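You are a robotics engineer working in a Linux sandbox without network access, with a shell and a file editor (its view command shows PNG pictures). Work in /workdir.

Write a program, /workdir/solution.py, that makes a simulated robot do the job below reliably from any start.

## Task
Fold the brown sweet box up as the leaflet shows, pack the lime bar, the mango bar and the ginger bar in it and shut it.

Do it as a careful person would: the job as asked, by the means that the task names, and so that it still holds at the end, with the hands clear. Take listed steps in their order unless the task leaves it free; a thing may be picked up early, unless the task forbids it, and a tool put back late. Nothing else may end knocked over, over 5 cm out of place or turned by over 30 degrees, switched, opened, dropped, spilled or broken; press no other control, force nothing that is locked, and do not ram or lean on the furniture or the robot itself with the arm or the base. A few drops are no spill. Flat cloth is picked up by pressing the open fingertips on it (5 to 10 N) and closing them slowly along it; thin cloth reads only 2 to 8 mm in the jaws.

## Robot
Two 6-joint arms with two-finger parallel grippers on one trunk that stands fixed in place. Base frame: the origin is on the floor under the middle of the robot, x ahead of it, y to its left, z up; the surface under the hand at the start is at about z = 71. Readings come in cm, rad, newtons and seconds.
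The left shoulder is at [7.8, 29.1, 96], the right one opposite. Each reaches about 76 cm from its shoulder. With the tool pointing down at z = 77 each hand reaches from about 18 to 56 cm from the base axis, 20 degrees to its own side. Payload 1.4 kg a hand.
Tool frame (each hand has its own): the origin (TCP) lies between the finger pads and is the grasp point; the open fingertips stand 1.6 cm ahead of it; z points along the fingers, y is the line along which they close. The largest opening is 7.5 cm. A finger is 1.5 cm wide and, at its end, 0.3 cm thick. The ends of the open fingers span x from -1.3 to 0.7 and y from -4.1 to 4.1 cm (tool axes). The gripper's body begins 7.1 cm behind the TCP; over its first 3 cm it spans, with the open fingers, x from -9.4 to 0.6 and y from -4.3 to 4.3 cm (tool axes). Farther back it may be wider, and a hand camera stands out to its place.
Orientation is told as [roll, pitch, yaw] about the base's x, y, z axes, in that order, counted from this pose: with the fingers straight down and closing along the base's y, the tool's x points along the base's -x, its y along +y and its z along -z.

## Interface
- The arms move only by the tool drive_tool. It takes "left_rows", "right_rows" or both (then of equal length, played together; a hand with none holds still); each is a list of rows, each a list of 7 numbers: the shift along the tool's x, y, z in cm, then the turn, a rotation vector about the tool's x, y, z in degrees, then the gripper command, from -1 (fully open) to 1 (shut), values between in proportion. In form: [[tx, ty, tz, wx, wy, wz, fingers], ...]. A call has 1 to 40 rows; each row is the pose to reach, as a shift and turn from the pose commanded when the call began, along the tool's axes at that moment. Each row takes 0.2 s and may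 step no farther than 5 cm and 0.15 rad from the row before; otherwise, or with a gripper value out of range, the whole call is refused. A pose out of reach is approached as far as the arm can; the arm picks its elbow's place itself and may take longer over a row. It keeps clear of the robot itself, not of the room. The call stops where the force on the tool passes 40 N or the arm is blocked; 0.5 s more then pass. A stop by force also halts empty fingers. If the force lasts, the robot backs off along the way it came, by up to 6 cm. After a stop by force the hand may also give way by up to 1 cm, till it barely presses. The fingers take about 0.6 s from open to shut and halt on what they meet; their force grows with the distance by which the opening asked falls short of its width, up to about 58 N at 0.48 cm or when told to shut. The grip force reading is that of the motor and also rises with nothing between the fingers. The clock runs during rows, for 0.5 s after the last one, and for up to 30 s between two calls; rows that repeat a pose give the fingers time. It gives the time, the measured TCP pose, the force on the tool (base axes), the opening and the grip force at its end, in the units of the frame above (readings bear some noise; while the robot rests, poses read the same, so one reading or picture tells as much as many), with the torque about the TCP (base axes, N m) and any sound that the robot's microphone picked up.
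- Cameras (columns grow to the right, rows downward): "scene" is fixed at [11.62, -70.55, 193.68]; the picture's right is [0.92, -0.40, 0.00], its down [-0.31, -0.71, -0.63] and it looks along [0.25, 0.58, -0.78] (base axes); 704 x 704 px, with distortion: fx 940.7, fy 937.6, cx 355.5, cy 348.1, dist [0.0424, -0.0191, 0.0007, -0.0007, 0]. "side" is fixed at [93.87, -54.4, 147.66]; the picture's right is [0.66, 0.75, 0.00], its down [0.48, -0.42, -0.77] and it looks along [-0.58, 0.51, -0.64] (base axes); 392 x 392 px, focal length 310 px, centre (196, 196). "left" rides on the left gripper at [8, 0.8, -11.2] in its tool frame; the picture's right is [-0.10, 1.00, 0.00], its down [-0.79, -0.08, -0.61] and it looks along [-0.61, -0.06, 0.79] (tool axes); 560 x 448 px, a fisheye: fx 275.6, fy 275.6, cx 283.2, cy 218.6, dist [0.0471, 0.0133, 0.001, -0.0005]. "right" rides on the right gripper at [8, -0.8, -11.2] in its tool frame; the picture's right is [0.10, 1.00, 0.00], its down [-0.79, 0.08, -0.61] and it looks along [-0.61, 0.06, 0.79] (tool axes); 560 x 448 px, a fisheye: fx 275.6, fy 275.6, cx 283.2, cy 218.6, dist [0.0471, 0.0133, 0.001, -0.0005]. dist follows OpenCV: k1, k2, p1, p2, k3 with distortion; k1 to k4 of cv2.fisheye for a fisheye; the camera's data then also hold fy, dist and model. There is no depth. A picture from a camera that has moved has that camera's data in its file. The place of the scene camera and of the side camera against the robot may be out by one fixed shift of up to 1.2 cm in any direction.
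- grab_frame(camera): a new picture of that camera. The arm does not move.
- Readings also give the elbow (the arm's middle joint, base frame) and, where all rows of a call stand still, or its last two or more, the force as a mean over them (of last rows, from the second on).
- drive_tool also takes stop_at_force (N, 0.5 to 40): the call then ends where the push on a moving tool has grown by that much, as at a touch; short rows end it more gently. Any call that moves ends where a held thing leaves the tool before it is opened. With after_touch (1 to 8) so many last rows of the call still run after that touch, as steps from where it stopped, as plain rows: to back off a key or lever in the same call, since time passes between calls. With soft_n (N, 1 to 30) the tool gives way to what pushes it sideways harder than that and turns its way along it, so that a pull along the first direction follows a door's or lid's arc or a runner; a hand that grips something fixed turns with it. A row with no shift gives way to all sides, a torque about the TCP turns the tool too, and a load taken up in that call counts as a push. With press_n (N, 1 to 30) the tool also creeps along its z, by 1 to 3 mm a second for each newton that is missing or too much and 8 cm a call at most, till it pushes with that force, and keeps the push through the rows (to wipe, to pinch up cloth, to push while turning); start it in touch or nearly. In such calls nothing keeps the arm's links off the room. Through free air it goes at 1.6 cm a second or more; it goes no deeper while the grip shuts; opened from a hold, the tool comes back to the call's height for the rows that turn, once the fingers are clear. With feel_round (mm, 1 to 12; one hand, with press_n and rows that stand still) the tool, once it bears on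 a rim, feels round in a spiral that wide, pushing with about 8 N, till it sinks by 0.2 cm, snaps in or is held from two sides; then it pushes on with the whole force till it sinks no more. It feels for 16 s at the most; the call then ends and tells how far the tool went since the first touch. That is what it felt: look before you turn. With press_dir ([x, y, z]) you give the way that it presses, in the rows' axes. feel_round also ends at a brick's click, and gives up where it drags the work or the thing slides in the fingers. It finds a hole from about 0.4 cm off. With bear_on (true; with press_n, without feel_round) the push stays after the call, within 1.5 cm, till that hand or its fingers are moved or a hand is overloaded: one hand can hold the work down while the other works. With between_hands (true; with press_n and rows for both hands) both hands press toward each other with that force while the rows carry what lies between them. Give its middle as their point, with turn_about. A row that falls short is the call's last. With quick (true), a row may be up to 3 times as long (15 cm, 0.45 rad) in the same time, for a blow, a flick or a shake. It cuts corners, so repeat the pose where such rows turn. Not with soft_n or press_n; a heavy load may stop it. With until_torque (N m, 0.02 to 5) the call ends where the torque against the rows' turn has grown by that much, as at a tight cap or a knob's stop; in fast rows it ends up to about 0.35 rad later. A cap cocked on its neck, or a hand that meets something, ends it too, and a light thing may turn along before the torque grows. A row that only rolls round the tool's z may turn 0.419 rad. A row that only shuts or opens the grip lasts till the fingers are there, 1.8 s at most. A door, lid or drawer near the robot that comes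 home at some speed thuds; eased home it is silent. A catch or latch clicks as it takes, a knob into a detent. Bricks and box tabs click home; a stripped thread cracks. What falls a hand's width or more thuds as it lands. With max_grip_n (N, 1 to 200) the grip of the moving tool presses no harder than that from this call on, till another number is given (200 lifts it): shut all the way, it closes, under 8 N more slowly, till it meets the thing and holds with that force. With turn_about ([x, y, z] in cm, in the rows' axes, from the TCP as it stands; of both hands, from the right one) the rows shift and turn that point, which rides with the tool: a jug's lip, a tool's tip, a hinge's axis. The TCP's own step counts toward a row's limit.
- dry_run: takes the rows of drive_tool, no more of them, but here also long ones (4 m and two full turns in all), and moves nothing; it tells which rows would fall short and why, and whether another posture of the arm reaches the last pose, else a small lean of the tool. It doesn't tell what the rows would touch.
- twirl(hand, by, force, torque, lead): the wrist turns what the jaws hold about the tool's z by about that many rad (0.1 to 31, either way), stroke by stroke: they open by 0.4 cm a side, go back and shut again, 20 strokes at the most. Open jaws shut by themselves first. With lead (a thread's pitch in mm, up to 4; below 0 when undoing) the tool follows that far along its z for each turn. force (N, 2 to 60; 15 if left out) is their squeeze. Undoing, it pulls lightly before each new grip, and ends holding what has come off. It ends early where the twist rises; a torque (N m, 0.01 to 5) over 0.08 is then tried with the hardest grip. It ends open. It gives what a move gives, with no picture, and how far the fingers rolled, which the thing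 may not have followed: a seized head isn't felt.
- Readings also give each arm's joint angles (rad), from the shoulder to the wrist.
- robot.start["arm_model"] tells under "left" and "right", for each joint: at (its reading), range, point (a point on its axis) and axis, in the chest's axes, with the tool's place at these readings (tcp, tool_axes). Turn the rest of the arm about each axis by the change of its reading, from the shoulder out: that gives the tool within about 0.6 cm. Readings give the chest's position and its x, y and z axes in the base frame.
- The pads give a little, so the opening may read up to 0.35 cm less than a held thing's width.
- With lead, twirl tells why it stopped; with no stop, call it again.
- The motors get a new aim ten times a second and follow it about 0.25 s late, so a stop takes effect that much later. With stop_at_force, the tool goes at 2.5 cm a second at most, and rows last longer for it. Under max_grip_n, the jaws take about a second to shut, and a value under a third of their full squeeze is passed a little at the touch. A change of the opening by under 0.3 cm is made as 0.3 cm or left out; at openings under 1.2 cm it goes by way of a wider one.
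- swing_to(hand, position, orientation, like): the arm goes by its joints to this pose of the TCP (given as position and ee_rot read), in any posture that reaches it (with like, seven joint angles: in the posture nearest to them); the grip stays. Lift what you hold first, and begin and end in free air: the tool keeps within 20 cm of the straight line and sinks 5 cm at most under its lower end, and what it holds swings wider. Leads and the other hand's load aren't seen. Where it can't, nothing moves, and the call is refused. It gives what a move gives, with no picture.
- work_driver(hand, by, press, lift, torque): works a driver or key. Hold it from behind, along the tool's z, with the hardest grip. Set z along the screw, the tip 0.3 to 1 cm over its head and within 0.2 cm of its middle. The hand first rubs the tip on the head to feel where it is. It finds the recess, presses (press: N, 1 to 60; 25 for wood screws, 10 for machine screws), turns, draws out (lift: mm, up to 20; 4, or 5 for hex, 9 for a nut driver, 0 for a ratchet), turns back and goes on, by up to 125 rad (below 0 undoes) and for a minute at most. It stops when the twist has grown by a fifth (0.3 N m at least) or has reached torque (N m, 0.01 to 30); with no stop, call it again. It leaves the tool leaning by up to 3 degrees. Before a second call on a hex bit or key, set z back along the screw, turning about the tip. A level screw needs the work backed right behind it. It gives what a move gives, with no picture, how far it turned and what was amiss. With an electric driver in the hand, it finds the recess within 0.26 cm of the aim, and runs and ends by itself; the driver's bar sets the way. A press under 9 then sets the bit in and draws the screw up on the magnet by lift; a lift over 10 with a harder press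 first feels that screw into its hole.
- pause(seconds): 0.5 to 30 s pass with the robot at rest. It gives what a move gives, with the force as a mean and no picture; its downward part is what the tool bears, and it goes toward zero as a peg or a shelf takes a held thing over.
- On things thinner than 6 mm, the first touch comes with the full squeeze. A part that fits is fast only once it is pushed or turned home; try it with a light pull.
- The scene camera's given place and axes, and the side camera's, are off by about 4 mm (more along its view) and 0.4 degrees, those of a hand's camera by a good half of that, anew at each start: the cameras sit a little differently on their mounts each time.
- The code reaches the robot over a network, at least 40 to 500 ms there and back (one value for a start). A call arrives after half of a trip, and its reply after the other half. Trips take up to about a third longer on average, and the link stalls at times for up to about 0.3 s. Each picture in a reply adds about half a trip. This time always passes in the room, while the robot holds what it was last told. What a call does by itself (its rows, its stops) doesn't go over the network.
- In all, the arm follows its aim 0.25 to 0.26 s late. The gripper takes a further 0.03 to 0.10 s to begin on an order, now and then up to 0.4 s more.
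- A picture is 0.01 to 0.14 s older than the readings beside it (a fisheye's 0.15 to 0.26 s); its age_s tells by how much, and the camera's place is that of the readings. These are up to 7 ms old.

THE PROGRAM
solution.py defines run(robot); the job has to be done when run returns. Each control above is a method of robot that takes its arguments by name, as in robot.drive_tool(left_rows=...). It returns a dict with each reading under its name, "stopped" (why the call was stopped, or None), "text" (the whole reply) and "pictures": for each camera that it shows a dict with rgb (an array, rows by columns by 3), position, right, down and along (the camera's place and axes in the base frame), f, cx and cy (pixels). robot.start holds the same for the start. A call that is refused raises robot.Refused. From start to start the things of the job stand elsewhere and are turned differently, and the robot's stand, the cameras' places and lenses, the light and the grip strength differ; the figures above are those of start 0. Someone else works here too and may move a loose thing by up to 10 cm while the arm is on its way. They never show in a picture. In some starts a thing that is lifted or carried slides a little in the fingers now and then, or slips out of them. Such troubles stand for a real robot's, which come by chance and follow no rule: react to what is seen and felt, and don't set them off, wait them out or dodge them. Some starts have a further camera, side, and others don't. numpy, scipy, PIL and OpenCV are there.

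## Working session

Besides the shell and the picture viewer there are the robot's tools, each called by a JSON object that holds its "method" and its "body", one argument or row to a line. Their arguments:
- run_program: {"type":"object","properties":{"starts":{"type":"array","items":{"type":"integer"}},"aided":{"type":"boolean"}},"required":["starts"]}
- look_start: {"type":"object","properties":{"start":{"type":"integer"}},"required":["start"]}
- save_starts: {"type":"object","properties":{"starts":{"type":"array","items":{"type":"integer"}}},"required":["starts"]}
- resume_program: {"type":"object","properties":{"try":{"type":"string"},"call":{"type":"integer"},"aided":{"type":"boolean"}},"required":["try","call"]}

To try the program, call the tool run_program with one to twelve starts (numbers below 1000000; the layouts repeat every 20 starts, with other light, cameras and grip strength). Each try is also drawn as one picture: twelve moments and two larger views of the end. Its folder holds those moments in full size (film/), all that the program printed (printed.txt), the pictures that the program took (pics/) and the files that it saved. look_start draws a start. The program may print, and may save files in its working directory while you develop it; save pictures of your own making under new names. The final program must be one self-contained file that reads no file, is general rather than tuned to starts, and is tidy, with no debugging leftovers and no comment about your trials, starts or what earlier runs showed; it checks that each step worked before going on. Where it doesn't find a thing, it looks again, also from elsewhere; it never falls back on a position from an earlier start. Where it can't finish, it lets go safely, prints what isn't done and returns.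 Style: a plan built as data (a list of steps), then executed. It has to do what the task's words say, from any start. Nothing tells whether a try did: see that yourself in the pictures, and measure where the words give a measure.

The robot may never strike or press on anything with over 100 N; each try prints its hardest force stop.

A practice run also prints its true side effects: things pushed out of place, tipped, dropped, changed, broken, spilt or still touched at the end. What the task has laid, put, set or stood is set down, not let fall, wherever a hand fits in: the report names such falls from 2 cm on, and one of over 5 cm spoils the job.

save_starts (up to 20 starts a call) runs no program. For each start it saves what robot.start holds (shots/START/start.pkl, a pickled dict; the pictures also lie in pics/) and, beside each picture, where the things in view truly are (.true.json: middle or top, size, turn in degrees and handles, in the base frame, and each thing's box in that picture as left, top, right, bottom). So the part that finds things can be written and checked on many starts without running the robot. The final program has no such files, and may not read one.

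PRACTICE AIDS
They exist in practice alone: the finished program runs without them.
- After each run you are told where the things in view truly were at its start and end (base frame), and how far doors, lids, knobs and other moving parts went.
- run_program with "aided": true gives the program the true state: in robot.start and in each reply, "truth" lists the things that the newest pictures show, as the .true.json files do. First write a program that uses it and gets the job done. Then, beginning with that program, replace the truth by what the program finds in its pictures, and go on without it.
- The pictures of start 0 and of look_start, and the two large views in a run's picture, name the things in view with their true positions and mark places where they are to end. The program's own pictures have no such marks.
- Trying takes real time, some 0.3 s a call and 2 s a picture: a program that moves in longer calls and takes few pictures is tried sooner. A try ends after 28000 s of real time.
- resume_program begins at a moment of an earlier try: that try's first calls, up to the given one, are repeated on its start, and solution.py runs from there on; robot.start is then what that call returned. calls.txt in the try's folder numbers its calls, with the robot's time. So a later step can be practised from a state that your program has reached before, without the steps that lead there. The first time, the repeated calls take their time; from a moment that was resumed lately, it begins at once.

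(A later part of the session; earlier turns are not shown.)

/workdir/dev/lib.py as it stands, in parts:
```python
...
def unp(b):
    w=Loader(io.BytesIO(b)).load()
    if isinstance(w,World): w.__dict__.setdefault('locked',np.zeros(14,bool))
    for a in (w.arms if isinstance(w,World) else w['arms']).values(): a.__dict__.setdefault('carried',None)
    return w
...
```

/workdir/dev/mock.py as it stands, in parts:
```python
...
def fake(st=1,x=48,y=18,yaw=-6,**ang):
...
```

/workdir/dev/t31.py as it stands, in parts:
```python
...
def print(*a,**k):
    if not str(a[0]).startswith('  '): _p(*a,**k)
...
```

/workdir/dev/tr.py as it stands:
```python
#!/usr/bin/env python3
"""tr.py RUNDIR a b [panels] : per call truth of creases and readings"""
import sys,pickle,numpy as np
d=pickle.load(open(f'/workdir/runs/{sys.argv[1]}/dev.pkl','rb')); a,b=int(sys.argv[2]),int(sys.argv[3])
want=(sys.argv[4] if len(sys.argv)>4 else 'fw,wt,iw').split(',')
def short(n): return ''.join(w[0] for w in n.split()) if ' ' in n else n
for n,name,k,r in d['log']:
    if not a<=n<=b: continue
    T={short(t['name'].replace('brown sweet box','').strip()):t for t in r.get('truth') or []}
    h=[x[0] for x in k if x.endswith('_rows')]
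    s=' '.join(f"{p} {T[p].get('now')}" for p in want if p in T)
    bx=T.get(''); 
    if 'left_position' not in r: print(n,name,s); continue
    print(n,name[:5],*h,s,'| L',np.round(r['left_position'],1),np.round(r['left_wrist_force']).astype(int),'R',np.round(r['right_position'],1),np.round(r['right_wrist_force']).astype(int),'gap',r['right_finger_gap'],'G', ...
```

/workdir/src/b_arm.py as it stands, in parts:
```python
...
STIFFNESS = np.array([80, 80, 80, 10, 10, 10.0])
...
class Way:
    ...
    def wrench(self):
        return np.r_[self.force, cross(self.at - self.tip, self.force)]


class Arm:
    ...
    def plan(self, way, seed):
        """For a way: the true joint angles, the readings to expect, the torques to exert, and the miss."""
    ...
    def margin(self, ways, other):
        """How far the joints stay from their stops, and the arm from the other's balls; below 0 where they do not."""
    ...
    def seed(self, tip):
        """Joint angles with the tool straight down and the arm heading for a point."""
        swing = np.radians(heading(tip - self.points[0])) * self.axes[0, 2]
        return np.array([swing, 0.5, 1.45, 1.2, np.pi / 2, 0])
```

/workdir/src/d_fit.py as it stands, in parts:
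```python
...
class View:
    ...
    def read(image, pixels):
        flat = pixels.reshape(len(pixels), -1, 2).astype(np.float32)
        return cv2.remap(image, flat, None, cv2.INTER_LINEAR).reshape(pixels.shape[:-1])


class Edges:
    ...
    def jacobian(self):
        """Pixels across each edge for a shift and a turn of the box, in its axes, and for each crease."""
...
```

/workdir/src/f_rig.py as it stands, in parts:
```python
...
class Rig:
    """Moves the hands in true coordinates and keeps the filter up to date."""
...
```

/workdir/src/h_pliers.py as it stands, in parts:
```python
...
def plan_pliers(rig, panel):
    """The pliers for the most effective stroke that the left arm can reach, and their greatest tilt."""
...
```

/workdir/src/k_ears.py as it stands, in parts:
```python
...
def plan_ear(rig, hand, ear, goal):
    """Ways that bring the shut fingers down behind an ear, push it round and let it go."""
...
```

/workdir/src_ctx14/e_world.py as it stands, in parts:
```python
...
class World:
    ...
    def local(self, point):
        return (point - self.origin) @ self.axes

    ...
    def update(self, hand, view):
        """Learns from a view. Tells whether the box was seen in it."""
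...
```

```bash
cd /workdir && python3 dev/tr.py 073_start19 624 660 rs,rbe | cut -c1-250; dev/st.sh 073_start19 rbe lfe | cut -c1-250; cat src/c_box.py | head -135
```

```text
624 pause rs 82.1 | L [36.9 28.4 81.6] [-1  0 -1] R [39.8 15.2 75.2] [ 2  1 11] gap 0.0 G 40.2   ([40.3, 17.6, 73.1], -10.0)
625 drive l rs 82.1 rbe -1.3 | L [52.7 26.3 82.4] [3 0 0] R [39.8 15.1 75.2] [ 1  2 11] gap 0.0 G 40.2   ([40.3, 17.6, 73.1], -10.0)
626 pause rs 82.1 rbe -1.3 | L [52.7 26.3 82.4] [3 0 0] R [39.8 15.1 75.2] [ 1  2 12] gap 0.0 G 40.0   ([40.3, 17.6, 73.1], -10.0)
627 grab_frame rs 82.1 rbe -1.3
628 drive l rs 82.1 rbe -1.3 | L [52.8 26.2 76. ] [0 0 0] R [39.8 15.1 75.2] [ 1  1 12] gap 0.0 G 40.3   ([40.3, 17.6, 73.1], -10.0)
629 drive l rs 83.3 rbe 123.7 | L [45.7 22.3 76.2] [0 1 1] R [39.8 15.1 75.2] [ 1  2 11] gap 0.0 G 39.7   ([40.3, 17.6, 73.1], -10.0)
630 pause rs 83.2 rbe 123.8 | L [45.7 22.3 76.2] [1 1 1] R [39.8 15.1 75.2] [ 1  1 12] gap 0.0 G 40.0   ([40.3, 17.6, 73.1], -10.0)
631 drive l rs 80.7 rbe 71.4 | L [47.5 26.7 81.8] [ 0  0 -2] R [39.8 15.1 75.2] [ 1  1 11] gap 0.0 G 39.8   ([40.3, 17.6, 73.1], -10.0)
632 pause rs 80.7 rbe 71.4 | L [47.6 26.6 81.8] [ 2 -1  0] R [39.8 15.1 75.2] [ 1  1 11] gap 0.0 G 40.1   ([40.3, 17.6, 73.1], -10.0)
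633 grab_frame rs 80.7 rbe 71.4
634 drive l rs 80.7 rbe 71.4 | L [47.9 26.7 83.3] [-1  0  0] R [39.8 15.1 75.2] [ 2  2 12] gap 0.0 G 39.9   ([40.3, 17.6, 73.1], -10.0)
635 pause rs 80.7 rbe 71.4 | L [47.9 26.7 83.3] [0 0 0] R [39.8 15.1 75.2] [ 2  1 11] gap 0.0 G 39.8   ([40.3, 17.6, 73.1], -10.0)
636 grab_frame rs 80.7 rbe 71.4
637 drive l rs 80.7 rbe 71.4 | L [47.7 27.  77. ] [-3  0  0] R [39.8 15.1 75.2] [ 2  0 11] gap 0.0 G 40.2   ([40.3, 17.6, 73.1], -10.0)
638 drive l rs 78.7 rbe 125.0 | L [45.9 22.2 76.2] [0 1 1] R [39.8 15.1 75.2] [ 1  1 11] gap 0.0 G 39.9   ([40.3, 17.6, 73.1], -10.0)
639 pause rs 78.7 rbe 125.1 | L [45.9 22.1 76.2] [-1  1  2] R [39.8 15.1 75.2] [ 1  1 12] gap 0.0 G 40.1   ([40.3, 17.6, 73.1], -10.0)
640 drive l rs 78.2 rbe 73.8 | L [47.5 26.7 81.9] [-1  0  0] R [39.8 15.1 75.2] [ 0  1 12] gap 0.0 G 40.1   ([40.3, 17.6, 73.1], -10.0)
641 pause rs 78.2 rbe 73.8 | L [47.5 26.7 81.9] [ 1 -1 -1] R [39.8 15.1 75.2] [ 0  0 11] gap 0.0 G 40.0   ([40.3, 17.6, 73.1], -10.0)
642 grab_frame rs 78.2 rbe 73.8
643 drive l rs 78.2 rbe 73.8 | L [47.9 26.8 83.2] [ 0  0 -1] R [39.8 15.1 75.2] [ 1  0 12] gap 0.0 G 40.1   ([40.3, 17.6, 73.1], -10.0)
644 pause rs 78.2 rbe 73.8 | L [47.9 26.8 83.2] [-1  0 -1] R [39.8 15.1 75.2] [ 1  0 11] gap 0.0 G 39.9   ([40.3, 17.6, 73.1], -10.0)
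645 grab_frame rs 78.2 rbe 73.8
646 drive l rs 78.2 rbe 73.8 | L [47.8 26.9 77.3] [0 0 0] R [39.8 15.1 75.2] [ 0  1 10] gap 0.0 G 40.6   ([40.3, 17.6, 73.1], -10.0)
647 drive l rs 75.8 rbe 127.0 | L [46.  22.  76.2] [3 1 2] R [39.8 15.1 75.2] [ 1  1 11] gap 0.0 G 39.7   ([40.3, 17.6, 73.1], -10.0)
648 pause rs 75.8 rbe 127.0 | L [46.  22.  76.2] [1 2 1] R [39.8 15.1 75.2] [ 1  1 12] gap 0.0 G 40.3   ([40.3, 17.6, 73.1], -10.0)
649 drive l rs 75.4 rbe 75.0 | L [47.4 26.6 82.1] [-6  0 -1] R [39.8 15.1 75.2] [-1  0 11] gap 0.0 G 39.9   ([40.3, 17.6, 73.1], -10.0)
650 pause rs 75.4 rbe 75.0 | L [47.4 26.6 82.1] [-1  0 -1] R [39.8 15.1 75.2] [ 1  0 12] gap 0.0 G 40.2   ([40.3, 17.6, 73.1], -10.0)
651 grab_frame rs 75.4 rbe 75.0
652 drive l rs 75.4 rbe 75.0 | L [47.9 27.2 83.1] [ 0 -1  0] R [39.8 15.1 75.2] [ 0  0 12] gap 0.0 G 40.2   ([40.3, 17.6, 73.1], -10.0)
653 pause rs 75.4 rbe 75.0 | L [47.9 27.2 83.1] [ 1 -1  0] R [39.8 15.1 75.2] [ 0  0 12] gap 0.0 G 40.2   ([40.3, 17.6, 73.1], -10.0)
654 grab_frame rs 75.4 rbe 74.9
655 drive l rs 75.4 rbe 74.9 | L [47.7 27.4 76.9] [ 3  0 -1] R [39.8 15.1 75.2] [ 0  0 12] gap 0.0 G 40.6   ([40.3, 17.6, 73.1], -10.0)
656 drive l rs 75.3 rbe 155.2 | L [47.  20.9 75.8] [-2  1  0] R [39.8 15.1 75.2] [-1 -1 12] gap 0.0 G 39.8   ([40.3, 17.6, 73.1], -10.0)
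657 pause rs 75.3 rbe 155.3 | L [47.  20.9 75.8] [-2  1  0] R [39.8 15.1 75.2] [ 0  0 12] gap 0.0 G 39.5   ([40.3, 17.6, 73.1], -10.0)
658 drive l rs 75.2 rbe 90.7 | L [47.3 27.  81.7] [0 0 0] R [39.8 15.1 75.2] [-2  0 12] gap 0.0 G 39.9   ([40.3, 17.6, 73.1], -10.0)
659 pause rs 75.2 rbe 90.7 | L [47.3 27.  81.7] [ 0 -1 -1] R [39.8 15.1 75.2] [ 0  0 12] gap 0.0 G 40.2   ([40.3, 17.6, 73.1], -10.0)
660 grab_frame rs 75.2 rbe 90.7

== rbe @624 t=1382.8
 l. #629 true {rbe: 123.7}
 #633l (40.6 17.7 -10) rbe 71/71
 l. #638 true {rbe: 125.0}
 l. l. #647 true {rbe: 127.0, rs: 75.8}
 l. l. #656 true {rbe: 155.2}
 #660l (40.6 17.5 -10) rbe 90/91



# ---------------------------------------------------------------- the blank
# Box frame: the origin is the middle of the base, in the middle of the card; y runs toward the lid.

HALF_CARD = 0.15


def mirrored(points):
    return [(-x, y) for x, y in points[::-1]]


def symmetric(half):
    return half + mirrored(half)


def make_panels():
    """Name: (parent, point on the crease, way out from the crease, outline), all as they lie flat."""
    panels = {'base': (None, (0, 0), (1, 0), symmetric([(8.15, -7.15), (8.15, 7.15)]))}
    for side, sign in (('left', -1), ('right', 1)):
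        def outline(points):
            return points if sign > 0 else mirrored(points)
        panels[side + ' side'] = ('base', (sign * 8.15, 0), (sign, 0),
                                  outline([(8.15, -6.85), (12.88, -6.85), (12.88, 6.85), (8.15, 6.85)]))
        panels[side + ' front ear'] = (side + ' side', (sign * 10.55, -6.85), (0, -1), outline(
            [(8.42, -6.85), (8.42, -13.0), (11.8, -13.0), (12.7, -11.0), (12.7, -6.85)]))
        panels[side + ' back ear'] = (side + ' side', (sign * 10.55, 6.85), (0, 1), outline(
            [(12.7, 6.85), (12.7, 10.3), (11.8, 12.2), (8.42, 12.2), (8.42, 6.85)]))
    panels['front wall'] = ('base', (0, -7.15), (0, -1), symmetric([(8.25, -11.85), (8.25, -7.15)]))
    panels['wall top'] = ('front wall', (0, -11.85), (0, -1), symmetric([(7.9, -12.55), (7.9, -11.85)]))
    panels['inner wall'] = ('wall top', (0, -12.55), (0, -1), symmetric(
        [(2.7, -17.2), (2.9, -17.55), (6.0, -17.55), (6.2, -17.2), (7.6, -17.2), (7.87, -12.55)]))
    panels['back wall'] = ('base', (0, 7.15), (0, 1), symmetric([(8.15, 7.15), (8.15, 11.85)]))
    panels['lid'] = ('back wall', (0, 11.85), (0, 1), symmetric([(7.72, 11.85), (7.72, 25.17)]))
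    panels['lid flap'] = ('lid', (0, 25.17), (0, 1), symmetric([(7.2, 25.17), (6.1, 29.1)]))
    wing = [(7.7, 12.5), (8.7, 12.75), (9.7, 13.6), (10.7, 14.9), (11.65, 16.7), (11.65, 23.0), (7.7, 24.5)]
    panels['left lid wing'] = ('lid', (-7.7, 18.55), (-1, 0), mirrored(wing))
    panels['right lid wing'] = ('lid', (7.7, 18.55), (1, 0), wing)
    return panels


class Blank:
    """The panels of the box, their creases and points along their edges."""

    GRID = 0.05
    SLOTS = [[(2.55, -6.85), (2.55, -6.4), (6.3, -6.4), (6.3, -6.85)]]

    def __init__(self):
        panels = make_panels()
        self.names = list(panels)
        self.index = {name: i for i, name in enumerate(self.names)}
        self.parent = np.array([self.index.get(p[0], -1) for p in panels.values()])
        self.pivot = np.array([(*p[1], 0) for p in panels.values()], float)
        self.out = np.array([(*p[2], 0) for p in panels.values()], float)
        self.axis = cross(self.out, EZ)
        self.outline = [np.array([(*v, 0) for v in p[3]], float) for p in panels.values()]
        self.below = np.eye(len(panels), dtype=bool)
        for i in range(1, len(panels)):
            self.below[:, i] |= self.below[:, self.parent[i]]
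        self.map = np.full((1000, 600), -1, np.int8)
        for i, outline in enumerate(self.outline):
            mask = np.zeros(self.map.shape, np.uint8)
            cv2.fillPoly(mask, [np.round(self.cell(outline)).astype(np.int32)], 1)
            self.map[mask > 0] = i
        self.sample_edges()

    def borne_by(self, panel):
        return [name for name, parent in zip(self.names, self.parent) if parent == self.index[panel]]

    def cell(self, flat):
        return (flat[..., :2] + (15, 19)) / self.GRID

    def panel_at(self, flat):
        c = np.clip(np.round(self.cell(flat)), 0, (599, 999)).astype(int)
        return self.map[c[..., 1], c[..., 0]]

    def sample_edges(self):
        rows = []
        loops = list(enumerate(self.outline))
        loops += [(0, np.array([(*v, 0) for v in s])) for s in self.SLOTS + [mirrored(s) for s in self.SLOTS]]
        edge = 0
        for i, loop in loops:
            for a, b in zip(loop, np.roll(loop, -1, 0)):
                length = np.linalg.norm(b - a)
                edge += 1
                if length < 0.9:
                    continue
                count = max(1, int((length - 0.4) / 0.5))
                normal = cross(unit(b - a), EZ)
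                for s in 0.2 + (np.arange(count) + 0.5) / count * (length - 0.4):
                    p = a + s * (b - a) / length
                    beyond = self.panel_at(p + 0.12 * normal)
                    crease = i > 0 and beyond == self.parent[i]
                    if crease or beyond in (-1, i) or self.parent[beyond] != i:
                        rows.append((*p, *normal, i, edge, crease))
        rows = np.array(rows, float)
        self.points, self.normals = rows[:, :3], rows[:, 3:6]
        self.owner, self.edge, self.crease = rows[:, 6].astype(int), rows[:, 7].astype(int), rows[:, 8] > 0

    def fold(self, R0, t0, angles):
        """Rotation and shift of each panel, from where it lies in the flat blank."""
        R, t = [R0], [t0]
        for i in range(1, len(self.names)):
            Q, j = turn(self.axis[i], angles[i]), self.parent[i]
            R.append(R[j] @ Q)
            t.append(t[j] + R[j] @ (self.pivot[i] - Q @ self.pivot[i]))
        return np.array(R), np.array(t)

    def depth(self, R, t, points, skip):
        """How far ahead of each point the ray from the origin to it first meets a panel, and which."""
        eyes = -np.einsum('kji,kj->ki', R, t)[:, None]
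        local = (points[None] - t[:, None]) @ R
        across = eyes[..., 2] - local[..., 2]
        s = (eyes[..., 2] / np.where(np.abs(across) < 1e-6, 1e-6, across)).clip(-1, 9)
        number = np.arange(len(R))[:, None]
        hit = (self.panel_at(eyes + s[..., None] * (local - eyes)) == number) & (s > 0) & (number != skip)
        ahead = np.where(hit, (1 - s) * np.linalg.norm(points, axis=1), -np.inf)
        return ahead.max(0), ahead.argmax(0)


BLANK = Blank()

# The flaps that are raised from the table: length, length of the crease, and half span and middle of the edge's grip.
FLAPS = {
    'left side': (4.73, 13.7, 2.5, 0),
    'right side': (4.73, 13.7, 2.5, 0),
    'inner wall': (4.65, 15.7, 1.2, 0),
    'left lid wing': (3.95, 12, 1.6, 0.8),
    'right lid wing': (3.95, 12, 1.6, -0.8),
    'lid flap': (3.93, 14.4, 2.5, 0),
}
```

```bash
cd /workdir && cat dev/harness.py; cat dev/lib.py | head -60; cat dev/t33.py; cat src/e_world.py
```

```text
# ================= dev harness
import pickle, base64, time, zlib
np.set_printoptions(precision=2, suppress=True, linewidth=170)
class Proxy:
    def __init__(s, robot, n0):
        s.tried = -99; s.r, s.n, s.log, s.start, s.Refused, s.truth = robot, n0, [], robot.start, robot.Refused, robot.start.get('truth')
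    def __getattr__(s, name):
        f = getattr(s.r, name)
        def call(**k):
            r = f(**k); s.n += 1; s.t = r.get('time_s')
            if r.get('truth'): s.truth = r['truth']
            s.log.append((s.n, name, k, {a: b for a, b in r.items() if a not in ('pictures', 'text')}))
            odd = [f'{a}={str(r[a])[:90]}' for a in r if not a.startswith(('left_', 'right_', 'chest')) and a not in ('stopped', 'text', 'time_s', 'truth', 'pictures', 'taken') and 'allow' not in a and 'stop' not in a]
            if r.get('stopped') or odd: print(f'   #{s.n}', (r.get('stopped') or '').replace('; the commanded pose is now the measured one', '').replace('stopped in ', 'STOP '), *odd)
            return r
        return call
def short(n): return ''.join(w[0] for w in n.split()) if ' ' in n else n
def truth_of(rig): return {t['name'].replace('brown sweet box', '').strip(): t for t in rig.robot.truth or []}
LOOKS = []
_update = World.update
def _upd(self, hand, picture):
    rig = RIG[0]; rob = rig.robot
    LOOKS.append((rob.n, hand, pickle.dumps(self), rob.truth))
    _fit = World.fit; got = []
    def fit(s, h, v): got.append(_fit(s, h, v)); return got[-1]
    World.fit = fit
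    try: ok = _update(self, hand, picture)
    finally: World.fit = _fit
    f, moved = got[-1]; T = truth_of(rig); b = T.get(''); out = []
    for n in BLANK.names[1:]:
        a, t = self.angle(n), T.get(n, {}).get('now')
        if abs(a) > 2 or (t and abs(t) > 2):
            if VERBOSE or self.doubt(n) > 4 or (t is not None and abs(t - a) > 3.5) or abs(a - LAST.get(n, 0)) > 3:
                out.append(f"{short(n)} {a:.0f}" + (f"~{self.doubt(n):.0f}" if self.doubt(n) > 2 else '') + (f"/{t:.0f}" if t is not None else ''))
        LAST[n] = a
    e = '' if not b else f" err({self.x[0]-b['centre'][0]:.1f} {self.x[1]-b['centre'][1]:.1f} {self.x[2]-b['centre'][2]:.1f} {self.yaw-b['yaw']:.0f} t{b.get('tilt')})"
    print(f"  #{rob.n} {hand[0]} {'' if ok else 'NOT SEEN '}{'WIDE ' if moved else ''}{f.share:.2f}/{f.seen:.0f} box {self.x[0]:.1f} {self.x[1]:.1f} {self.yaw:.0f}{e}", *out)
    return ok
World.update = _upd
RIG, LAST, VERBOSE, SNAPS = [None], {}, False, {}
def snap(rig, name):
    r = rig.take(rig.robot.pause(seconds=0.5)); rob = rig.robot; rig.robot = None; rig.view = None; rig.place = None
    SNAPS[rob.n] = (name, pickle.dumps(rig.__dict__), [r['time_s'], *r['left_position'], *r['right_position']]); rig.robot = rob
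    print(f'== {name} @{rob.n} t={r["time_s"]}')
    finish()
FROM = None
def begin(robot):
    global FROM
    r = robot.start
    if r.get('time_s', 0) > 0.1:
        key = np.array([r['time_s'], *r['left_position'], *r['right_position']])
        n, FROM, k, blob = min(STATES, key=lambda s: np.abs(key - s[2]).sum()); print('resumed', FROM, n, 'mismatch', np.abs(key - k).max().round(2))
        rig = Rig.__new__(Rig); rig.__dict__.update(Loader(io.BytesIO(zlib.decompress(base64.b64decode(blob)))).load()); rig.robot = Proxy(robot, n)
        rig.__dict__.setdefault('holds', {}); rig.__dict__.setdefault('packed', []); rig.__dict__.setdefault('clicks', 0); rig.world.__dict__.setdefault('locked', np.zeros(14, bool))
        for a in rig.arms.values(): a.__dict__.setdefault('adrift', False); a.__dict__.setdefault('carried', None)
    else: rig = Rig(Proxy(robot, 0))
    RIG[0] = rig; return rig
import io, sys, types
class Loader(pickle.Unpickler):
    def find_class(s, m, n): return globals()[n] if n in ('Arm', 'World', 'Way', 'Rig') else super().find_class(m, n)
_m = types.ModuleType('boxdev'); sys.modules['boxdev'] = _m
for _c in (Arm, World, Way, Rig): _c.__module__ = 'boxdev'; setattr(_m, _c.__name__, _c)
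def finish():
    pickle.dump(dict(log=RIG[0].robot.log, looks=LOOKS, snaps=SNAPS, moves=MOVES), open('dev.pkl', 'wb'))
MOVES = []
_move = Rig.move
def _mv(self, hand, ways, *a, **k):
    arm = self.arms[hand]; q0, c0 = arm.q.copy(), arm.command.copy(); r = _move(self, hand, ways, *a, **k)
    MOVES.append(dict(n=self.robot.n, hand=hand, q0=q0, c0=c0, q=arm.q.copy(), c=arm.command.copy(), aim=arm.aim.copy(), load=arm.load.copy(), g=arm.weight(arm.q), ok=r)); return r
Rig.move = _mv
def where(rig, hand, tag=''):
    tip, R = rig.arms[hand].pose(); w = rig.world; a = rig.arms[hand]
    print(f'    {tag} {hand[0]} tip', w.local(tip), 'z', R[:, 2] @ w.axes, 'dq', np.degrees(a.q - a.aim).round(1), 'gap', a.opening)
def run(robot):
    import contextlib, traceback
    with open('out.txt', 'w', buffering=1) as f, contextlib.redirect_stdout(f):
        rig = begin(robot)
        try: main(rig)
        except Exception: traceback.print_exc(limit=-3, file=f)
        finally: finish()
def peek(rig, hand, *panels):
    T = truth_of(rig)
    if any(p not in T for p in panels) and rig.robot.truth and getattr(rig.robot, 'tried', -99) < rig.robot.n - 12: rig.picture(hand); rig.robot.tried = rig.robot.n; T = truth_of(rig)
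    print(f'    #{rig.robot.n} true', {short(n): t['now'] for n, t in T.items() if abs(t.get('now', 0)) > 1.5 and (n in panels or abs(t['now'] - rig.world.angle(n)) > 4)})
def tell(rig,hand,panel,tag=''):
    T=truth_of(rig); a=rig.arms[hand]; tip,R=a.pose(); w=rig.world; i=BLANK.index[panel]
    out=w.axes@BLANK.out[i]; o=w.at(*BLANK.pivot[i]); c=R[:,1]*np.sign(R[:,1]@out)
    inner,outer=tip-c*a.opening/2-o,tip+c*a.opening/2-o
    r=[l for l in rig.robot.log if hand+'_gripper_force' in l[3]][-1][3]
    print(f"   #{rig.robot.n} {np.round(tag,2) if not isinstance(tag,str) else tag} tilt {np.degrees(np.arcsin(c[2])):.1f} in {inner@out:.2f} gap {a.opening:.2f} G {r[hand+'_gripper_force']} a {T.get(panel,{}).get('now')}")
import sys,glob,json,pickle,time,os
sys.path.insert(0,'/workdir/dev')
from util import *
for f in sorted(glob.glob('/workdir/src/*.py')): exec(compile(open(f).read(),f,'exec'))
np.set_printoptions(precision=2,suppress=True,linewidth=170)
def draw(fit,s=1.5,text=''):
    e=fit.edges(); im=cv2.resize(fit.view.picture['rgb'],None,fx=s,fy=s,interpolation=cv2.INTER_CUBIC)
    sup,ins=e.support()
    for u,a,b,o in zip(e.pixels,sup,ins,e.sure):
        c=(0,0,255) if not b else ((0,255,0) if o else (0,255,255)) if a>0.4 else ((255,0,0) if o else (255,0,255))
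        cv2.circle(im,tuple(int(v) for v in ((u+0.5)*s-0.5)*16),24,c,-1,cv2.LINE_AA,4)
    cv2.putText(im,text,(5,im.shape[0]-10),0,0.55,(255,255,0),1,cv2.LINE_AA); return im
def sheet(ims,n,out='/workdir/v/a.png'):
    ims=list(ims); ims+=[ims[0]*0]*(-len(ims)%n)
    Image.fromarray(np.vstack([np.hstack(ims[k:k+n]) for k in range(0,len(ims),n)])).save(out)
def camR(p):
    u,_,v=np.linalg.svd(np.column_stack([p['right'],p['down'],p['along']])); return u@v
def loose_prior(Rb,tb,sp=1.2,sr=0.06):
    # camera error about a point 14 cm ahead of it
    c=Rb.T@(np.array([0,0,14.])-tb); M=np.eye(6); M[:3,3:]=np.array([cross(c,e) for e in np.eye(3)]).T
    S=np.eye(20)*np.radians(0.3)**2; S[:6,:6]=M@np.diag([sp**2]*3+[sr**2]*3)@M.T; return S
import io,types
class Loader(pickle.Unpickler):
    def find_class(s,m,n): return globals()[n] if m=='boxdev' else super().find_class(m,n)
def unp(b):
    w=Loader(io.BytesIO(b)).load()
    if isinstance(w,World): w.__dict__.setdefault('locked',np.zeros(14,bool))
    for a in (w.arms if isinstance(w,World) else w['arms']).values(): a.__dict__.setdefault('carried',None)
    return w
def rundir(run=None): return f'/workdir/runs/{run}' if run and os.path.isdir(f'/workdir/runs/{run}') else sorted(glob.glob(f'/workdir/runs/{run or ""}*'))[-1]
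def load_run(run=None):
    r=rundir(run); d=pickle.load(open(r+'/dev.pkl','rb')); g=[n for n,name,k,_ in d['log'] if name=='grab_frame']
    f=[p for p in sorted(glob.glob(r+'/pics/*.png'),key=lambda p:int(os.path.basename(p).split('_')[0])) if not os.path.basename(p).startswith('000')]
    d['pic']=dict(zip(g,f[-len(g):] if g else [])); d['dir']=r; return d
exec(open('/workdir/dev/mock.py').read())
def print(*a,**k): pass
import builtins
for yaw in (-16,-10,-4):
  builtins.print('yaw',yaw)
  for y in (8.5,10.5,12.5):
    o=[]
    for x in (38.5,40,41.5,43,44.5):
        rig=fake(1,x,y,yaw,left_side=86,right_side=86,left_front_ear=86,right_front_ear=86,left_back_ear=86,right_back_ear=86,front_wall=50,inner_wall=67)
        rig.guide=lambda h,ways,*a,**k: (rig.move(h,ways),np.zeros(3))[1]
        rig.travel=lambda h,way,**k: rig.move(h,[way]); rig.lift_off=lambda *a:0
        try:
            st='hold'; hold_down(rig,'left',*FAR_BEHIND); st='roll'; flip=roll_front(rig); st='pinch'; pinch_aside(rig,flip); a=rig.arms['right']
            b=off_body(a.balls(a.q)); m=a.margin([Way(*a.pose(),1)],np.array([[0,0,0,0.]]))
            for p,v in {**LATCHED,'wall top':56,'inner wall':121}.items(): rig.world.expect(p,v,1)
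            st='ridge'; press_ridge(rig,-6.7); o.append(f'{x}: ok f{flip:.0f} body {b:.1f} m {m:.2f}')
        except Failed as e: o.append(f'{x}: {st}')
    builtins.print('  y',y,' | '.join(o))


# ---------------------------------------------------------------- what is known of the box and the arms

class World:
    """A Kalman filter over the box's place (x, y, z, yaw), its creases and the errors of both arms."""

    CREASES = slice(4, 18)
    ERRORS = {'left': slice(18, 37), 'right': slice(37, 56)}

    def __init__(self, arms):
        self.arms = arms
        self.x = np.r_[46, 14, 72.5, 0, np.zeros(14), arms['left'].errors, arms['right'].errors]
        self.P = np.diag(np.r_[10, 10, 1, 0.5, [0.004] * 14, Arm.SPREAD, Arm.SPREAD] ** 2)
        self.placed, self.locked = False, np.zeros(14, bool)

    @property
    def origin(self):
        return self.x[:3]

    @property
    def yaw(self):
        return np.degrees(self.x[3])

    @property
    def axes(self):
        return turn(EZ, self.yaw)

    def at(self, x, y, z):
        return self.origin + self.axes @ (x, y, z)

    def local(self, point):
        return (point - self.origin) @ self.axes

    def angle(self, panel):
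        return np.degrees(self.x[3 + BLANK.index[panel]])

    def doubt(self, panel):
        k = 3 + BLANK.index[panel]
        return np.degrees(np.sqrt(self.P[k, k]))

    def beyond(self, panel, angle):
        """Whether a crease is known to stand at an angle at least."""
        return self.angle(panel) >= angle and self.doubt(panel) < 6

    def panels(self, changed=()):
        angles = np.r_[0, np.degrees(self.x[self.CREASES])]
        for panel, angle in dict(changed).items():
            angles[BLANK.index[panel]] = angle
        return BLANK.fold(self.axes, self.origin, angles)

    def spot(self, panel, out, along=0.0, changed=()):
        """A point in a panel, counted from the middle of its crease, with the way out there and the inner normal."""
        i = BLANK.index[panel]
        R, t = (part[i] for part in self.panels(changed))
        return R @ (BLANK.pivot[i] + out * BLANK.out[i] + along * BLANK.axis[i]) + t, R @ BLANK.out[i], R[:, 2]

    def rims(self, without=()):
        """Points on the edges of the panels that stand up from the table."""
        R, t = self.panels()
        points = np.einsum('nij,nj->ni', R[BLANK.owner], BLANK.points) + t[BLANK.owner]
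        return points[(points[:, 2] > self.origin[2] + 1) & ~np.isin(BLANK.owner, [BLANK.index[name] for name in without])]

    def top(self):
        """The height of the box's highest corner."""
        return max((outline @ R.T + t)[:, 2].max() for outline, R, t in zip(BLANK.outline, *self.panels()))

    def reset(self, k, value, spread):
        self.x[k] = value
        self.P[k, :] = self.P[:, k] = 0
        self.P[k, k] = spread ** 2

    def expect(self, panel, angle, spread):
        self.reset(3 + BLANK.index[panel], np.radians(angle), np.radians(spread))

    def lock(self, panel, angle):
        self.expect(panel, angle, 0.7)
        self.locked[BLANK.index[panel] - 1] = True

    def stir(self, shift=0.3, yaw=1.5, creases=1.0):
        """Allows for what a touch may have done to the box."""
        folded = (np.abs(self.x[self.CREASES]) > 0.1) & ~self.locked
        spread = np.r_[shift, shift, 0.01, np.radians(yaw), np.radians(np.where(folded, creases, 0.1))]
        self.P[:18, :18] += np.diag(spread ** 2)

    def seen_from(self, hand, x):
        """The box's axes, origin and creases in the axes of a hand's camera."""
        R, t = self.arms[hand].camera(x[self.ERRORS[hand]])
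        return R.T @ exp_rot(EZ * x[3]), R.T @ (x[:3] - t), np.r_[0, np.degrees(x[self.CREASES])]

    @staticmethod
    def between(a, b):
        return np.r_[(b[1] - a[1]) @ a[0], log_rot(a[0].T @ b[0]), np.radians(b[2] - a[2])[1:]]

    def linear(self, hand, x):
        """What a camera should see, how that depends on the state, and what no state explains."""
        seen, H = self.seen_from(hand, x), np.zeros((20, len(x)))
        H[6:, self.CREASES] = np.eye(14)
        for k in np.r_[0:4, self.ERRORS[hand]]:
            H[:, k] = self.between(seen, self.seen_from(hand, x + 1e-5 * (np.arange(len(x)) == k))) / 1e-5
        tips = (np.array([0, 0, 14.0]) - seen[1]) @ seen[0]
        lever = np.eye(20)
        lever[:3, 3:6] = cross(tips, np.eye(3)).T
        noise = lever @ np.diag(np.r_[[0.06] * 3, [0.003] * 3, [0.008] * 14] ** 2) @ lever.T
        return seen, H, noise

    def fit(self, hand, view):
        """Finds the box in a view, near where it should be or else far round there."""
        seen, H, noise = self.linear(hand, self.x)
        best = Fit(view, *seen, H @ self.P @ H.T + 4 * noise).solve() if self.placed else None
        if best is not None and best.share > 0.72:
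            return best, False
        P = self.P.copy()
        P[:4, :] = P[:, :4] = 0
        P[:4, :4] = np.diag(np.array([0.8, 0.8, 1.0 if not self.placed else 0.15, 0.05]) ** 2)
        spread = H @ P @ H.T + 9 * noise
        guess = Fit(view, *seen, spread)
        fits = [Fit(view, *guess.state(np.r_[x, np.zeros(14)]), spread).solve() for x in guess.places()]
        found = max(fits, key=lambda fit: fit.merit)
        if best is None:
            return found, True
        apart = np.linalg.norm(self.between(best.state(), found.state())[:6] * (1, 1, 1, 10, 10, 10))
        return (found, True) if found.merit > best.merit + (4 if apart > 1 else 12) else (best, False)

    def view(self, hand, picture):
        R, t = self.arms[hand].camera(self.x[self.ERRORS[hand]])
        return View(picture, [(part - t) @ R for arm in self.arms.values() for part in arm.parts()])

    def update(self, hand, view):
        """Learns from a view. Tells whether the box was seen in it."""
        fit, moved = self.fit(hand, view)
        if fit.share < (0.62 if moved else 0.5) or fit.seen < (45 if moved else 25):
            return False
        if moved:
            for k, spread in ((0, 10), (1, 10), (3, 0.5)):
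                self.reset(k, self.x[k], spread)
        x, prior = self.x.copy(), np.linalg.inv(self.P)
        for _ in range(4 if moved else 2):
            seen, H, noise = self.linear(hand, x)
            information = np.linalg.solve(np.eye(20) + fit.information @ noise, fit.information)
            P = np.linalg.inv(prior + H.T @ information @ H)
            x = x + P @ (H.T @ information @ self.between(seen, fit.state()) + prior @ (self.x - x))
        self.x, self.P, self.placed = x, (P + P.T) / 2, True
        for name, arm in self.arms.items():
            arm.errors = x[self.ERRORS[name]].copy()
        return True
```

```bash
cd /workdir && cat dev/mock.py; cat src/a_geo.py | sed -n 1,80p; cat > dev/t35.py <<'E'
exec(open('/workdir/dev/lib.py').read())
import builtins
def rig_at(run,step):
    d=pickle.load(open(f'/workdir/runs/{run}/dev.pkl','rb'))
    for n,(name,blob,key) in d['snaps'].items():
        if name==step:
            rig=Rig.__new__(Rig); rig.__dict__.update(unp(blob)); return rig
if __name__=='__main__':
  for run in ('073_start19','073_start2','073_start0'):
    for step,hand,ear in (('rbe','left','right back ear'),('lfe','right','left front ear'),('rfe','right','right front ear')):
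        rig=rig_at(run,step); w=rig.world
        if step=='lfe': continue
        down,push,back=plan_ear(rig,hand,ear,148)
        R=push[0].R
        print(run,step,'z',R[:,2]@w.axes,'x',R[:,0]@w.axes)
        print('   ',[tuple(w.local(p.tip).round(1)) for p in push[-7::2]])
E
python3 dev/t35.py | sed 's/np.float64//g'
```

```text
# kinematic dry test of planning code (no pictures): returns a rig with the box at a pose
exec(open('/workdir/dev/lib.py').read())
class FakeRobot:
    def __init__(s,st): s.start=load_start(st)
def where(*a): pass
peek=tell=where
def put(rig,h,way):
    arm=rig.arms[h]; true,aim,load,_=arm.plan(way,arm.seed(way.tip)); arm.q=arm.aim=aim; arm.load=load; arm.command=aim+load/STIFFNESS; arm.gap=arm.opening=way.gap
    full=0.01*arm.jacobian(true).T@way.wrench(); z=way.R[:,2]; w=rig.world
    return f"{h[0]} at {w.local(way.tip).round(1)} tilt {np.degrees(np.arccos(-z[2])):.0f} az {heading(z)-w.yaw:.0f} x {heading(way.R[:,0])-w.yaw:.0f} q {np.degrees(true).round()} cap {np.linalg.norm(load)/(np.linalg.norm(full)+1e-9):.2f}"
def fake(st=1,x=48,y=18,yaw=-6,**ang):
    rig=Rig(FakeRobot(st)); rig.world.x[:4]=x,y,73.15,np.radians(yaw)
    for k,v in ang.items(): rig.world.expect(k.replace('_',' '),v,1)
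    for h in HANDS:
        arm=rig.arms[h]; az=25*np.sign(arm.points[0,1]); put(rig,h,Way(np.r_[arm.points[0,:2]+24*np.array([cos(az),sin(az)]),96],leaning(az,0,0),7))
    rig.approach=lambda h,plan,done=lambda:False: None if done() else plan(); rig.look=lambda h: True
    def move(h,ways,*a,**k): rig.said=put(rig,h,ways[-1]); return True
    rig.move=move; rig.wait=lambda s:0
    return rig
def why(rig,hand,ways,coming=None):
    arm=rig.arms[hand]; other=rig.arms[OTHER[hand]].room(coming); q=arm.seed(ways[0].tip); worst={}
    for k,way in enumerate(ways):
        q,aim,load,miss=arm.plan(way,q); c=aim+load/STIFFNESS; room=np.minimum(np.minimum(aim,c)-arm.range[:,0],arm.range[:,1]-np.maximum(aim,c)); b=arm.balls(q,c)
        ap=np.linalg.norm(b[:,None,:3]-other[:,:3],axis=2)-b[:,None,3]-other[:,3]
        for n,v in ((f'J{room.argmin()+1}',room.min()),('miss',0.2-miss),('J4stop',WRIST_STOP-q[3]),('elbow',(min(aim[2],c[2])-0.35)/2),('beam',(b[:10,0]-b[:10,3]).min()/40-0.35),('apart',(ap.min()-1)/25)):
            if v<worst.get(n,(0.12,))[0]: worst[n]=(v,k)
    return ' '.join(f'{n}={v:.2f}@{k}' for n,(v,k) in worst.items()) or 'ok'
def verbose(n=8):
    def choose(self,hand,options,what,coming=None):
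        print('   ',what,' | '.join(why(self,hand,o[0],coming) for o in options[:n])); return CH(self,hand,options,what,coming)
    Rig.choose=choose if n else CH
CH=Rig.choose
def snapped(run,step,st=1):
    d=load_run(run); n,(name,blob,key)=[(n,s) for n,s in d['snaps'].items() if s[0]==step][0]
    r=fake(st); D=unp(blob); D.pop('robot'); r.__dict__.update(D); r.world.__dict__.setdefault('locked',np.zeros(14,bool)); return r
"""Folds a mailer box from its flat blank, packs three bars and shuts it.

Lengths are in cm, forces in N, and angles in degrees unless they are joint angles.
"""
import re
from collections import namedtuple
from contextlib import suppress

import cv2
import numpy as np
from scipy.optimize import least_squares
from scipy.spatial.transform import Rotation

HANDS = ('left', 'right')
OTHER = {'left': 'right', 'right': 'left'}
EX, EY, EZ = np.eye(3)
DOWN = np.diag([-1.0, 1.0, -1.0])


class Failed(Exception):
    """A step cannot be finished."""


# ---------------------------------------------------------------- geometry

def unit(v):
    v = np.asarray(v, float)
    return v / (np.linalg.norm(v, axis=-1, keepdims=True) + 1e-12)


def cross(a, b):
    a, b = np.asarray(a, float), np.asarray(b, float)
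    return a[..., [1, 2, 0]] * b[..., [2, 0, 1]] - a[..., [2, 0, 1]] * b[..., [1, 2, 0]]


def exp_rot(v):
    angle = np.sqrt(v[0] ** 2 + v[1] ** 2 + v[2] ** 2) + 1e-12
    x, y, z = v[0] / angle, v[1] / angle, v[2] / angle
    k = np.array([[0, -z, y], [z, 0, -x], [-y, x, 0]])
    return np.eye(3) + np.sin(angle) * k + (1 - np.cos(angle)) * k @ k


def log_rot(R):
    return Rotation.from_matrix(R).as_rotvec()


def turn(axis, degrees):
    return exp_rot(np.asarray(axis, float) * np.radians(degrees))


def sin(degrees):
    return np.sin(np.radians(degrees))


def cos(degrees):
    return np.cos(np.radians(degrees))


def heading(v):
    return np.degrees(np.arctan2(v[1], v[0]))


def wrap(degrees):
    return (degrees + 180) % 360 - 180


def frame(z, y):
    """Tool axes with the fingers along z, closing along y."""
    z = unit(z)
    y = unit(np.asarray(y, float) - z * (np.asarray(y, float) @ z))
    return np.column_stack([cross(y, z), y, z])


def leaning(azimuth, tilt, roll):
    """Tool axes with the fingers tilted from straight down toward an azimuth, then rolled."""
    return turn(EZ, azimuth) @ turn(EY, -tilt) @ DOWN @ turn(EZ, roll)
073_start19 rbe z [ 0.  0. -1.] x [-0.86 -0.51  0.  ]
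    [((4.5), (8.0), (3.1)), ((4.3), (6.6), (2.7)), ((4.5), (5.5), (2.2)), ((4.1), (4.9), (1.7))]
073_start19 rfe z [ 0.32  0.42 -0.85] x [-0.9   0.41 -0.14]
    [((4.3), (-7.7), (3.9)), ((4.3), (-5.9), (3.4)), ((4.8), (-4.5), (2.8)), ((5.6), (-3.4), (2.1))]
073_start2 rbe z [ 0.  0. -1.] x [-0.86 -0.51  0.  ]
    [((4.5), (8.0), (3.1)), ((4.3), (6.6), (2.7)), ((4.4), (5.5), (2.2)), ((4.0), (4.9), (1.7))]
073_start2 rfe z [ 0.32  0.42 -0.85] x [-0.9   0.4  -0.14]
    [((4.0), (-7.7), (3.5)), ((4.1), (-5.9), (3.1)), ((4.6), (-4.5), (2.5)), ((5.3), (-3.5), (1.9))]
073_start0 rbe z [ 0.  0. -1.] x [-0.96 -0.29  0.  ]
    [((4.5), (7.9), (3.1)), ((4.3), (6.5), (2.7)), ((4.0), (6.1), (2.2)), ((3.5), (5.3), (1.7))]
073_start0 rfe z [ 0.31  0.43 -0.85] x [-0.81  0.59 -0.  ]
    [((3.9), (-7.7), (3.3)), ((3.9), (-6.0), (2.9)), ((4.6), (-4.4), (2.4)), ((5.4), (-3.4), (1.8))]
```

```bash
cd /workdir && cat > dev/t36.py <<'E'
exec(open('/workdir/dev/mock.py').read())
for bx in (40.5,38.5):
  rig=fake(1,bx,17.5,-10,left_side=86,right_side=81,inner_wall=28)
  p,mt=plan_pliers(rig,'right side'); arm=rig.arms['left']
  print('box',bx,'flip',p.flip,'most tilt',mt,'pin',p.pin,'away',p.away, 'origin',rig.world.local(p.origin))
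  p.away=0
  for tilt in (15,20,25,30):
    o=[]
    for inward in (-0.15,0,0.1,0.25):
        way=p.way(tilt,3.5,30,inward); true,aim,load,_=arm.plan(way,arm.seed(way.tip)); J=arm.jacobian(true)
        full=0.01*J.T@way.wrench(); bent=J@(full/STIFFNESS)
        c=np.linalg.norm(load)/np.linalg.norm(full)
        o.append(f'in {inward}: N {30*c:.1f} (t {np.linalg.norm(bent[:3]):.1f} r {np.linalg.norm(bent[3:]):.2f}) m {arm.margin([way],np.array([[0,0,0,0.]])):.2f}')
    print('  tilt',tilt,' | '.join(o))
E
python3 dev/t36.py; python3 dev/tr.py 073_start11 388 400 rs,rfe,rbe | cut -c1-200;  python3 dev/tr.py 073_start11 148 160 ls,lfe,lbe | cut -c1-200
```

```text
box 40.5 flip -1 most tilt 31 pin [-5.23  0.15] away 0.9900151746922028 origin [8.15 0.   0.  ]
  tilt 15 in -0.15: N 30.0 (t 9.8 r 0.26) m 0.44 | in 0: N 21.1 (t 13.9 r 0.39) m 0.44 | in 0.1: N 17.4 (t 16.9 r 0.49) m 0.44 | in 0.25: N 13.8 (t 21.4 r 0.64) m 0.44
  tilt 20 in -0.15: N 25.6 (t 11.5 r 0.32) m 0.44 | in 0: N 18.6 (t 15.8 r 0.46) m 0.44 | in 0.1: N 15.6 (t 18.8 r 0.56) m 0.44 | in 0.25: N 12.6 (t 23.4 r 0.70) m 0.44
  tilt 25 in -0.15: N 22.2 (t 13.3 r 0.39) m 0.43 | in 0: N 16.6 (t 17.7 r 0.52) m 0.43 | in 0.1: N 14.2 (t 20.7 r 0.62) m 0.43 | in 0.25: N 11.6 (t 25.2 r 0.76) m 0.43
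  tilt 30 in -0.15: N 19.6 (t 15.0 r 0.45) m 0.38 | in 0: N 15.1 (t 19.4 r 0.59) m 0.38 | in 0.1: N 13.1 (t 22.4 r 0.68) m 0.38 | in 0.25: N 10.9 (t 26.9 r 0.82) m 0.38
box 38.5 flip -1 most tilt 31 pin [-5.23  0.15] away 0.9878649182348131 origin [8.15 0.   0.  ]
  tilt 15 in -0.15: N 30.0 (t 9.2 r 0.25) m 0.43 | in 0: N 22.0 (t 13.4 r 0.39) m 0.43 | in 0.1: N 18.0 (t 16.3 r 0.48) m 0.43 | in 0.25: N 14.1 (t 20.9 r 0.63) m 0.43
  tilt 20 in -0.15: N 27.0 (t 10.9 r 0.31) m 0.43 | in 0: N 19.3 (t 15.3 r 0.45) m 0.43 | in 0.1: N 16.1 (t 18.3 r 0.55) m 0.43 | in 0.25: N 12.9 (t 22.8 r 0.69) m 0.43
  tilt 25 in -0.15: N 23.2 (t 12.7 r 0.38) m 0.38 | in 0: N 17.2 (t 17.1 r 0.52) m 0.38 | in 0.1: N 14.6 (t 20.1 r 0.61) m 0.38 | in 0.25: N 11.9 (t 24.7 r 0.76) m 0.38
  tilt 30 in -0.15: N 20.4 (t 14.4 r 0.44) m 0.33 | in 0: N 15.6 (t 18.8 r 0.58) m 0.33 | in 0.1: N 13.5 (t 21.8 r 0.67) m 0.33 | in 0.25: N 11.2 (t 26.3 r 0.81) m 0.33
388 drive l rs 76.4 rfe -1.4 rbe 0.1 | L [47.9 16.8 75.6] [0 0 0] R [ 27.8 -40.2  97.8] [0 1 0] gap 7.49 G 0.0   ([41.6, 18.1, 73.2], -9.0)
389 drive l rs 76.4 rfe -1.4 rbe 0.1 | L [47.8 16.6 74.7] [ 0  0 19] R [ 27.8 -40.2  97.8] [1 0 0] gap 7.49 G 0.0   ([41.6, 18.1, 73.1], -9.0)
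390 drive l rs 108.0 rfe -1.4 rbe 0.1 | L [45.6 16.8 76.5] [-2  0 20] R [ 27.8 -40.2  97.8] [-1 -1 -1] gap 7.49 G 0.0   ([41.6, 18.1, 73.1], -9.0)
391 drive l rs 132.8 rfe -1.8 rbe 0.1 | L [45.  16.8 76. ] [-2  0 18] R [ 27.8 -40.2  97.8] [0 0 0] gap 7.49 G 0.1   ([41.6, 18.1, 73.1], -9.0)
392 drive l rs 136.7 rfe -4.5 rbe -4.5 | L [45.6 16.7 75.8] [-1  2 15] R [ 27.8 -40.2  97.8] [0 0 0] gap 7.49 G 0.3   ([41.6, 18.1, 73.1], -9.0)
393 drive l rs 136.7 rfe -5.0 rbe -5.0 | L [45.9 16.5 75.6] [ 0  0 15] R [ 27.8 -40.2  97.8] [0 0 0] gap 7.49 G 0.1   ([41.3, 18.1, 73.1], -9.0)
394 pause rs 136.7 rfe -5.0 rbe -5.0 | L [45.9 16.5 75.6] [-1 -1 16] R [ 27.8 -40.2  97.8] [0 0 0] gap 7.49 G 0.0   ([41.3, 18.1, 73.1], -9.0)
395 drive l rs 81.0 rfe -1.4 rbe -0.7 | L [49.9 16.  75.1] [-2  0 10] R [ 27.8 -40.2  97.8] [0 0 0] gap 7.49 G 0.1   ([41.3, 18.1, 73.1], -9.0)
396 drive l rs 81.0 rfe -1.4 rbe -0.7 | L [49.6 16.3 75.4] [-3  1 -1] R [ 27.8 -40.2  97.8] [ 0  0 -1] gap 7.49 G 0.0   ([41.3, 18.1, 73.2], -9.0)
397 drive l rs 81.0 rfe -1.4 rbe -0.7 | L [49.8 16.1 82. ] [0 1 0] R [ 27.8 -40.2  97.8] [0 0 0] gap 7.49 G 0.1   ([41.3, 18.1, 73.2], -9.0)
398 drive l rs 81.0 rfe -1.4 rbe -0.7 | L [39.5 17.6 81.6] [1 0 0] R [ 27.8 -40.2  97.8] [ 0 -1  0] gap 7.49 G 0.2   ([41.3, 18.1, 73.2], -9.0)
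399 pause rs 81.0 rfe -1.4 rbe -0.7 | L [39.5 17.6 81.6] [ 1  0 -1] R [ 27.8 -40.2  97.8] [0 1 0] gap 7.49 G 0.1   ([41.3, 18.1, 73.2], -9.0)
400 grab_frame rs 81.0 rfe -1.4 rbe -0.7
148 grab_frame ls 79.8 lfe -1.1 lbe -1.1
149 drive l ls 79.8 lfe -1.1 lbe -1.1 | L [35.1 19.1 76. ] [0 0 0] R [ 27.8 -40.2  97.8] [-1  1  1] gap 7.49 G 0.1   ([41.5, 18.1, 73.2], -10.0)
150 drive l ls 79.7 lfe -1.1 lbe -1.1 | L [34.9 18.9 74.9] [-1  0 16] R [ 27.8 -40.2  97.8] [-1  0  0] gap 7.49 G 0.0   ([41.5, 18.1, 73.1], -10.0)
151 drive l ls 104.3 lfe -1.1 lbe -1.1 | L [36.8 18.8 75.6] [-7  1 20] R [ 27.8 -40.2  97.8] [ 0 -1  1] gap 7.49 G 0.0   ([41.5, 18.1, 73.1], -10.0)
152 drive l ls 135.7 lfe -2.5 lbe -2.5 | L [37.9 18.7 75.2] [-3  0 20] R [ 27.8 -40.2  97.8] [ 0  1 -1] gap 7.49 G 0.0   ([41.5, 18.1, 73.1], -10.0)
153 drive l ls 144.2 lfe -21.2 lbe -21.1 | L [37.9 18.7 75.2] [-2 -1 18] R [ 27.8 -40.2  97.8] [0 1 0] gap 7.49 G 0.0   ([41.5, 18.1, 73.1], -10.0)
154 drive l ls 148.5 lfe -27.8 lbe -27.8 | L [37.8 18.7 75.2] [-5  1 19] R [ 27.8 -40.2  97.8] [0 1 0] gap 7.49 G 0.1   ([41.6, 18.1, 73.1], -10.0)
155 pause ls 149.8 lfe -33.0 lbe -33.6 | L [37.9 18.7 75.2] [-3  1 19] R [ 27.8 -40.2  97.8] [1 0 0] gap 7.49 G 0.1   ([41.6, 18.1, 73.1], -10.0)
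156 drive l ls 88.9 lfe -16.4 lbe -16.6 | L [34.5 19.  75. ] [ 1 -1  7] R [ 27.8 -40.2  97.8] [ 0  0 -1] gap 7.49 G 0.1   ([41.6, 18.1, 73.1], -10.0)
157 drive l ls 88.9 lfe -16.4 lbe -16.6 | L [34.8 19.  75.5] [-3  1  0] R [ 27.8 -40.2  97.8] [ 0  0 -1] gap 7.49 G 0.0   ([41.6, 18.1, 73.2], -10.0)
158 drive l ls 88.9 lfe -16.4 lbe -16.6 | L [35.  19.2 82. ] [1 0 0] R [ 27.8 -40.2  97.8] [0 0 0] gap 7.49 G 0.0   ([41.6, 18.1, 73.2], -10.0)
159 drive l ls 88.9 lfe -16.4 lbe -16.6 | L [43.5 17.8 81.9] [-2  0  0] R [ 27.8 -40.2  97.8] [0 0 0] gap 7.49 G 0.0   ([41.6, 18.1, 73.2], -10.0)
160 pause ls 88.9 lfe -16.4 lbe -16.6 | L [43.5 17.8 81.9] [-1  0  0] R [ 27.8 -40.2  97.8] [ 0 -1  0] gap 7.49 G 0.0   ([41.6, 18.1, 73.2], -10.0)
```

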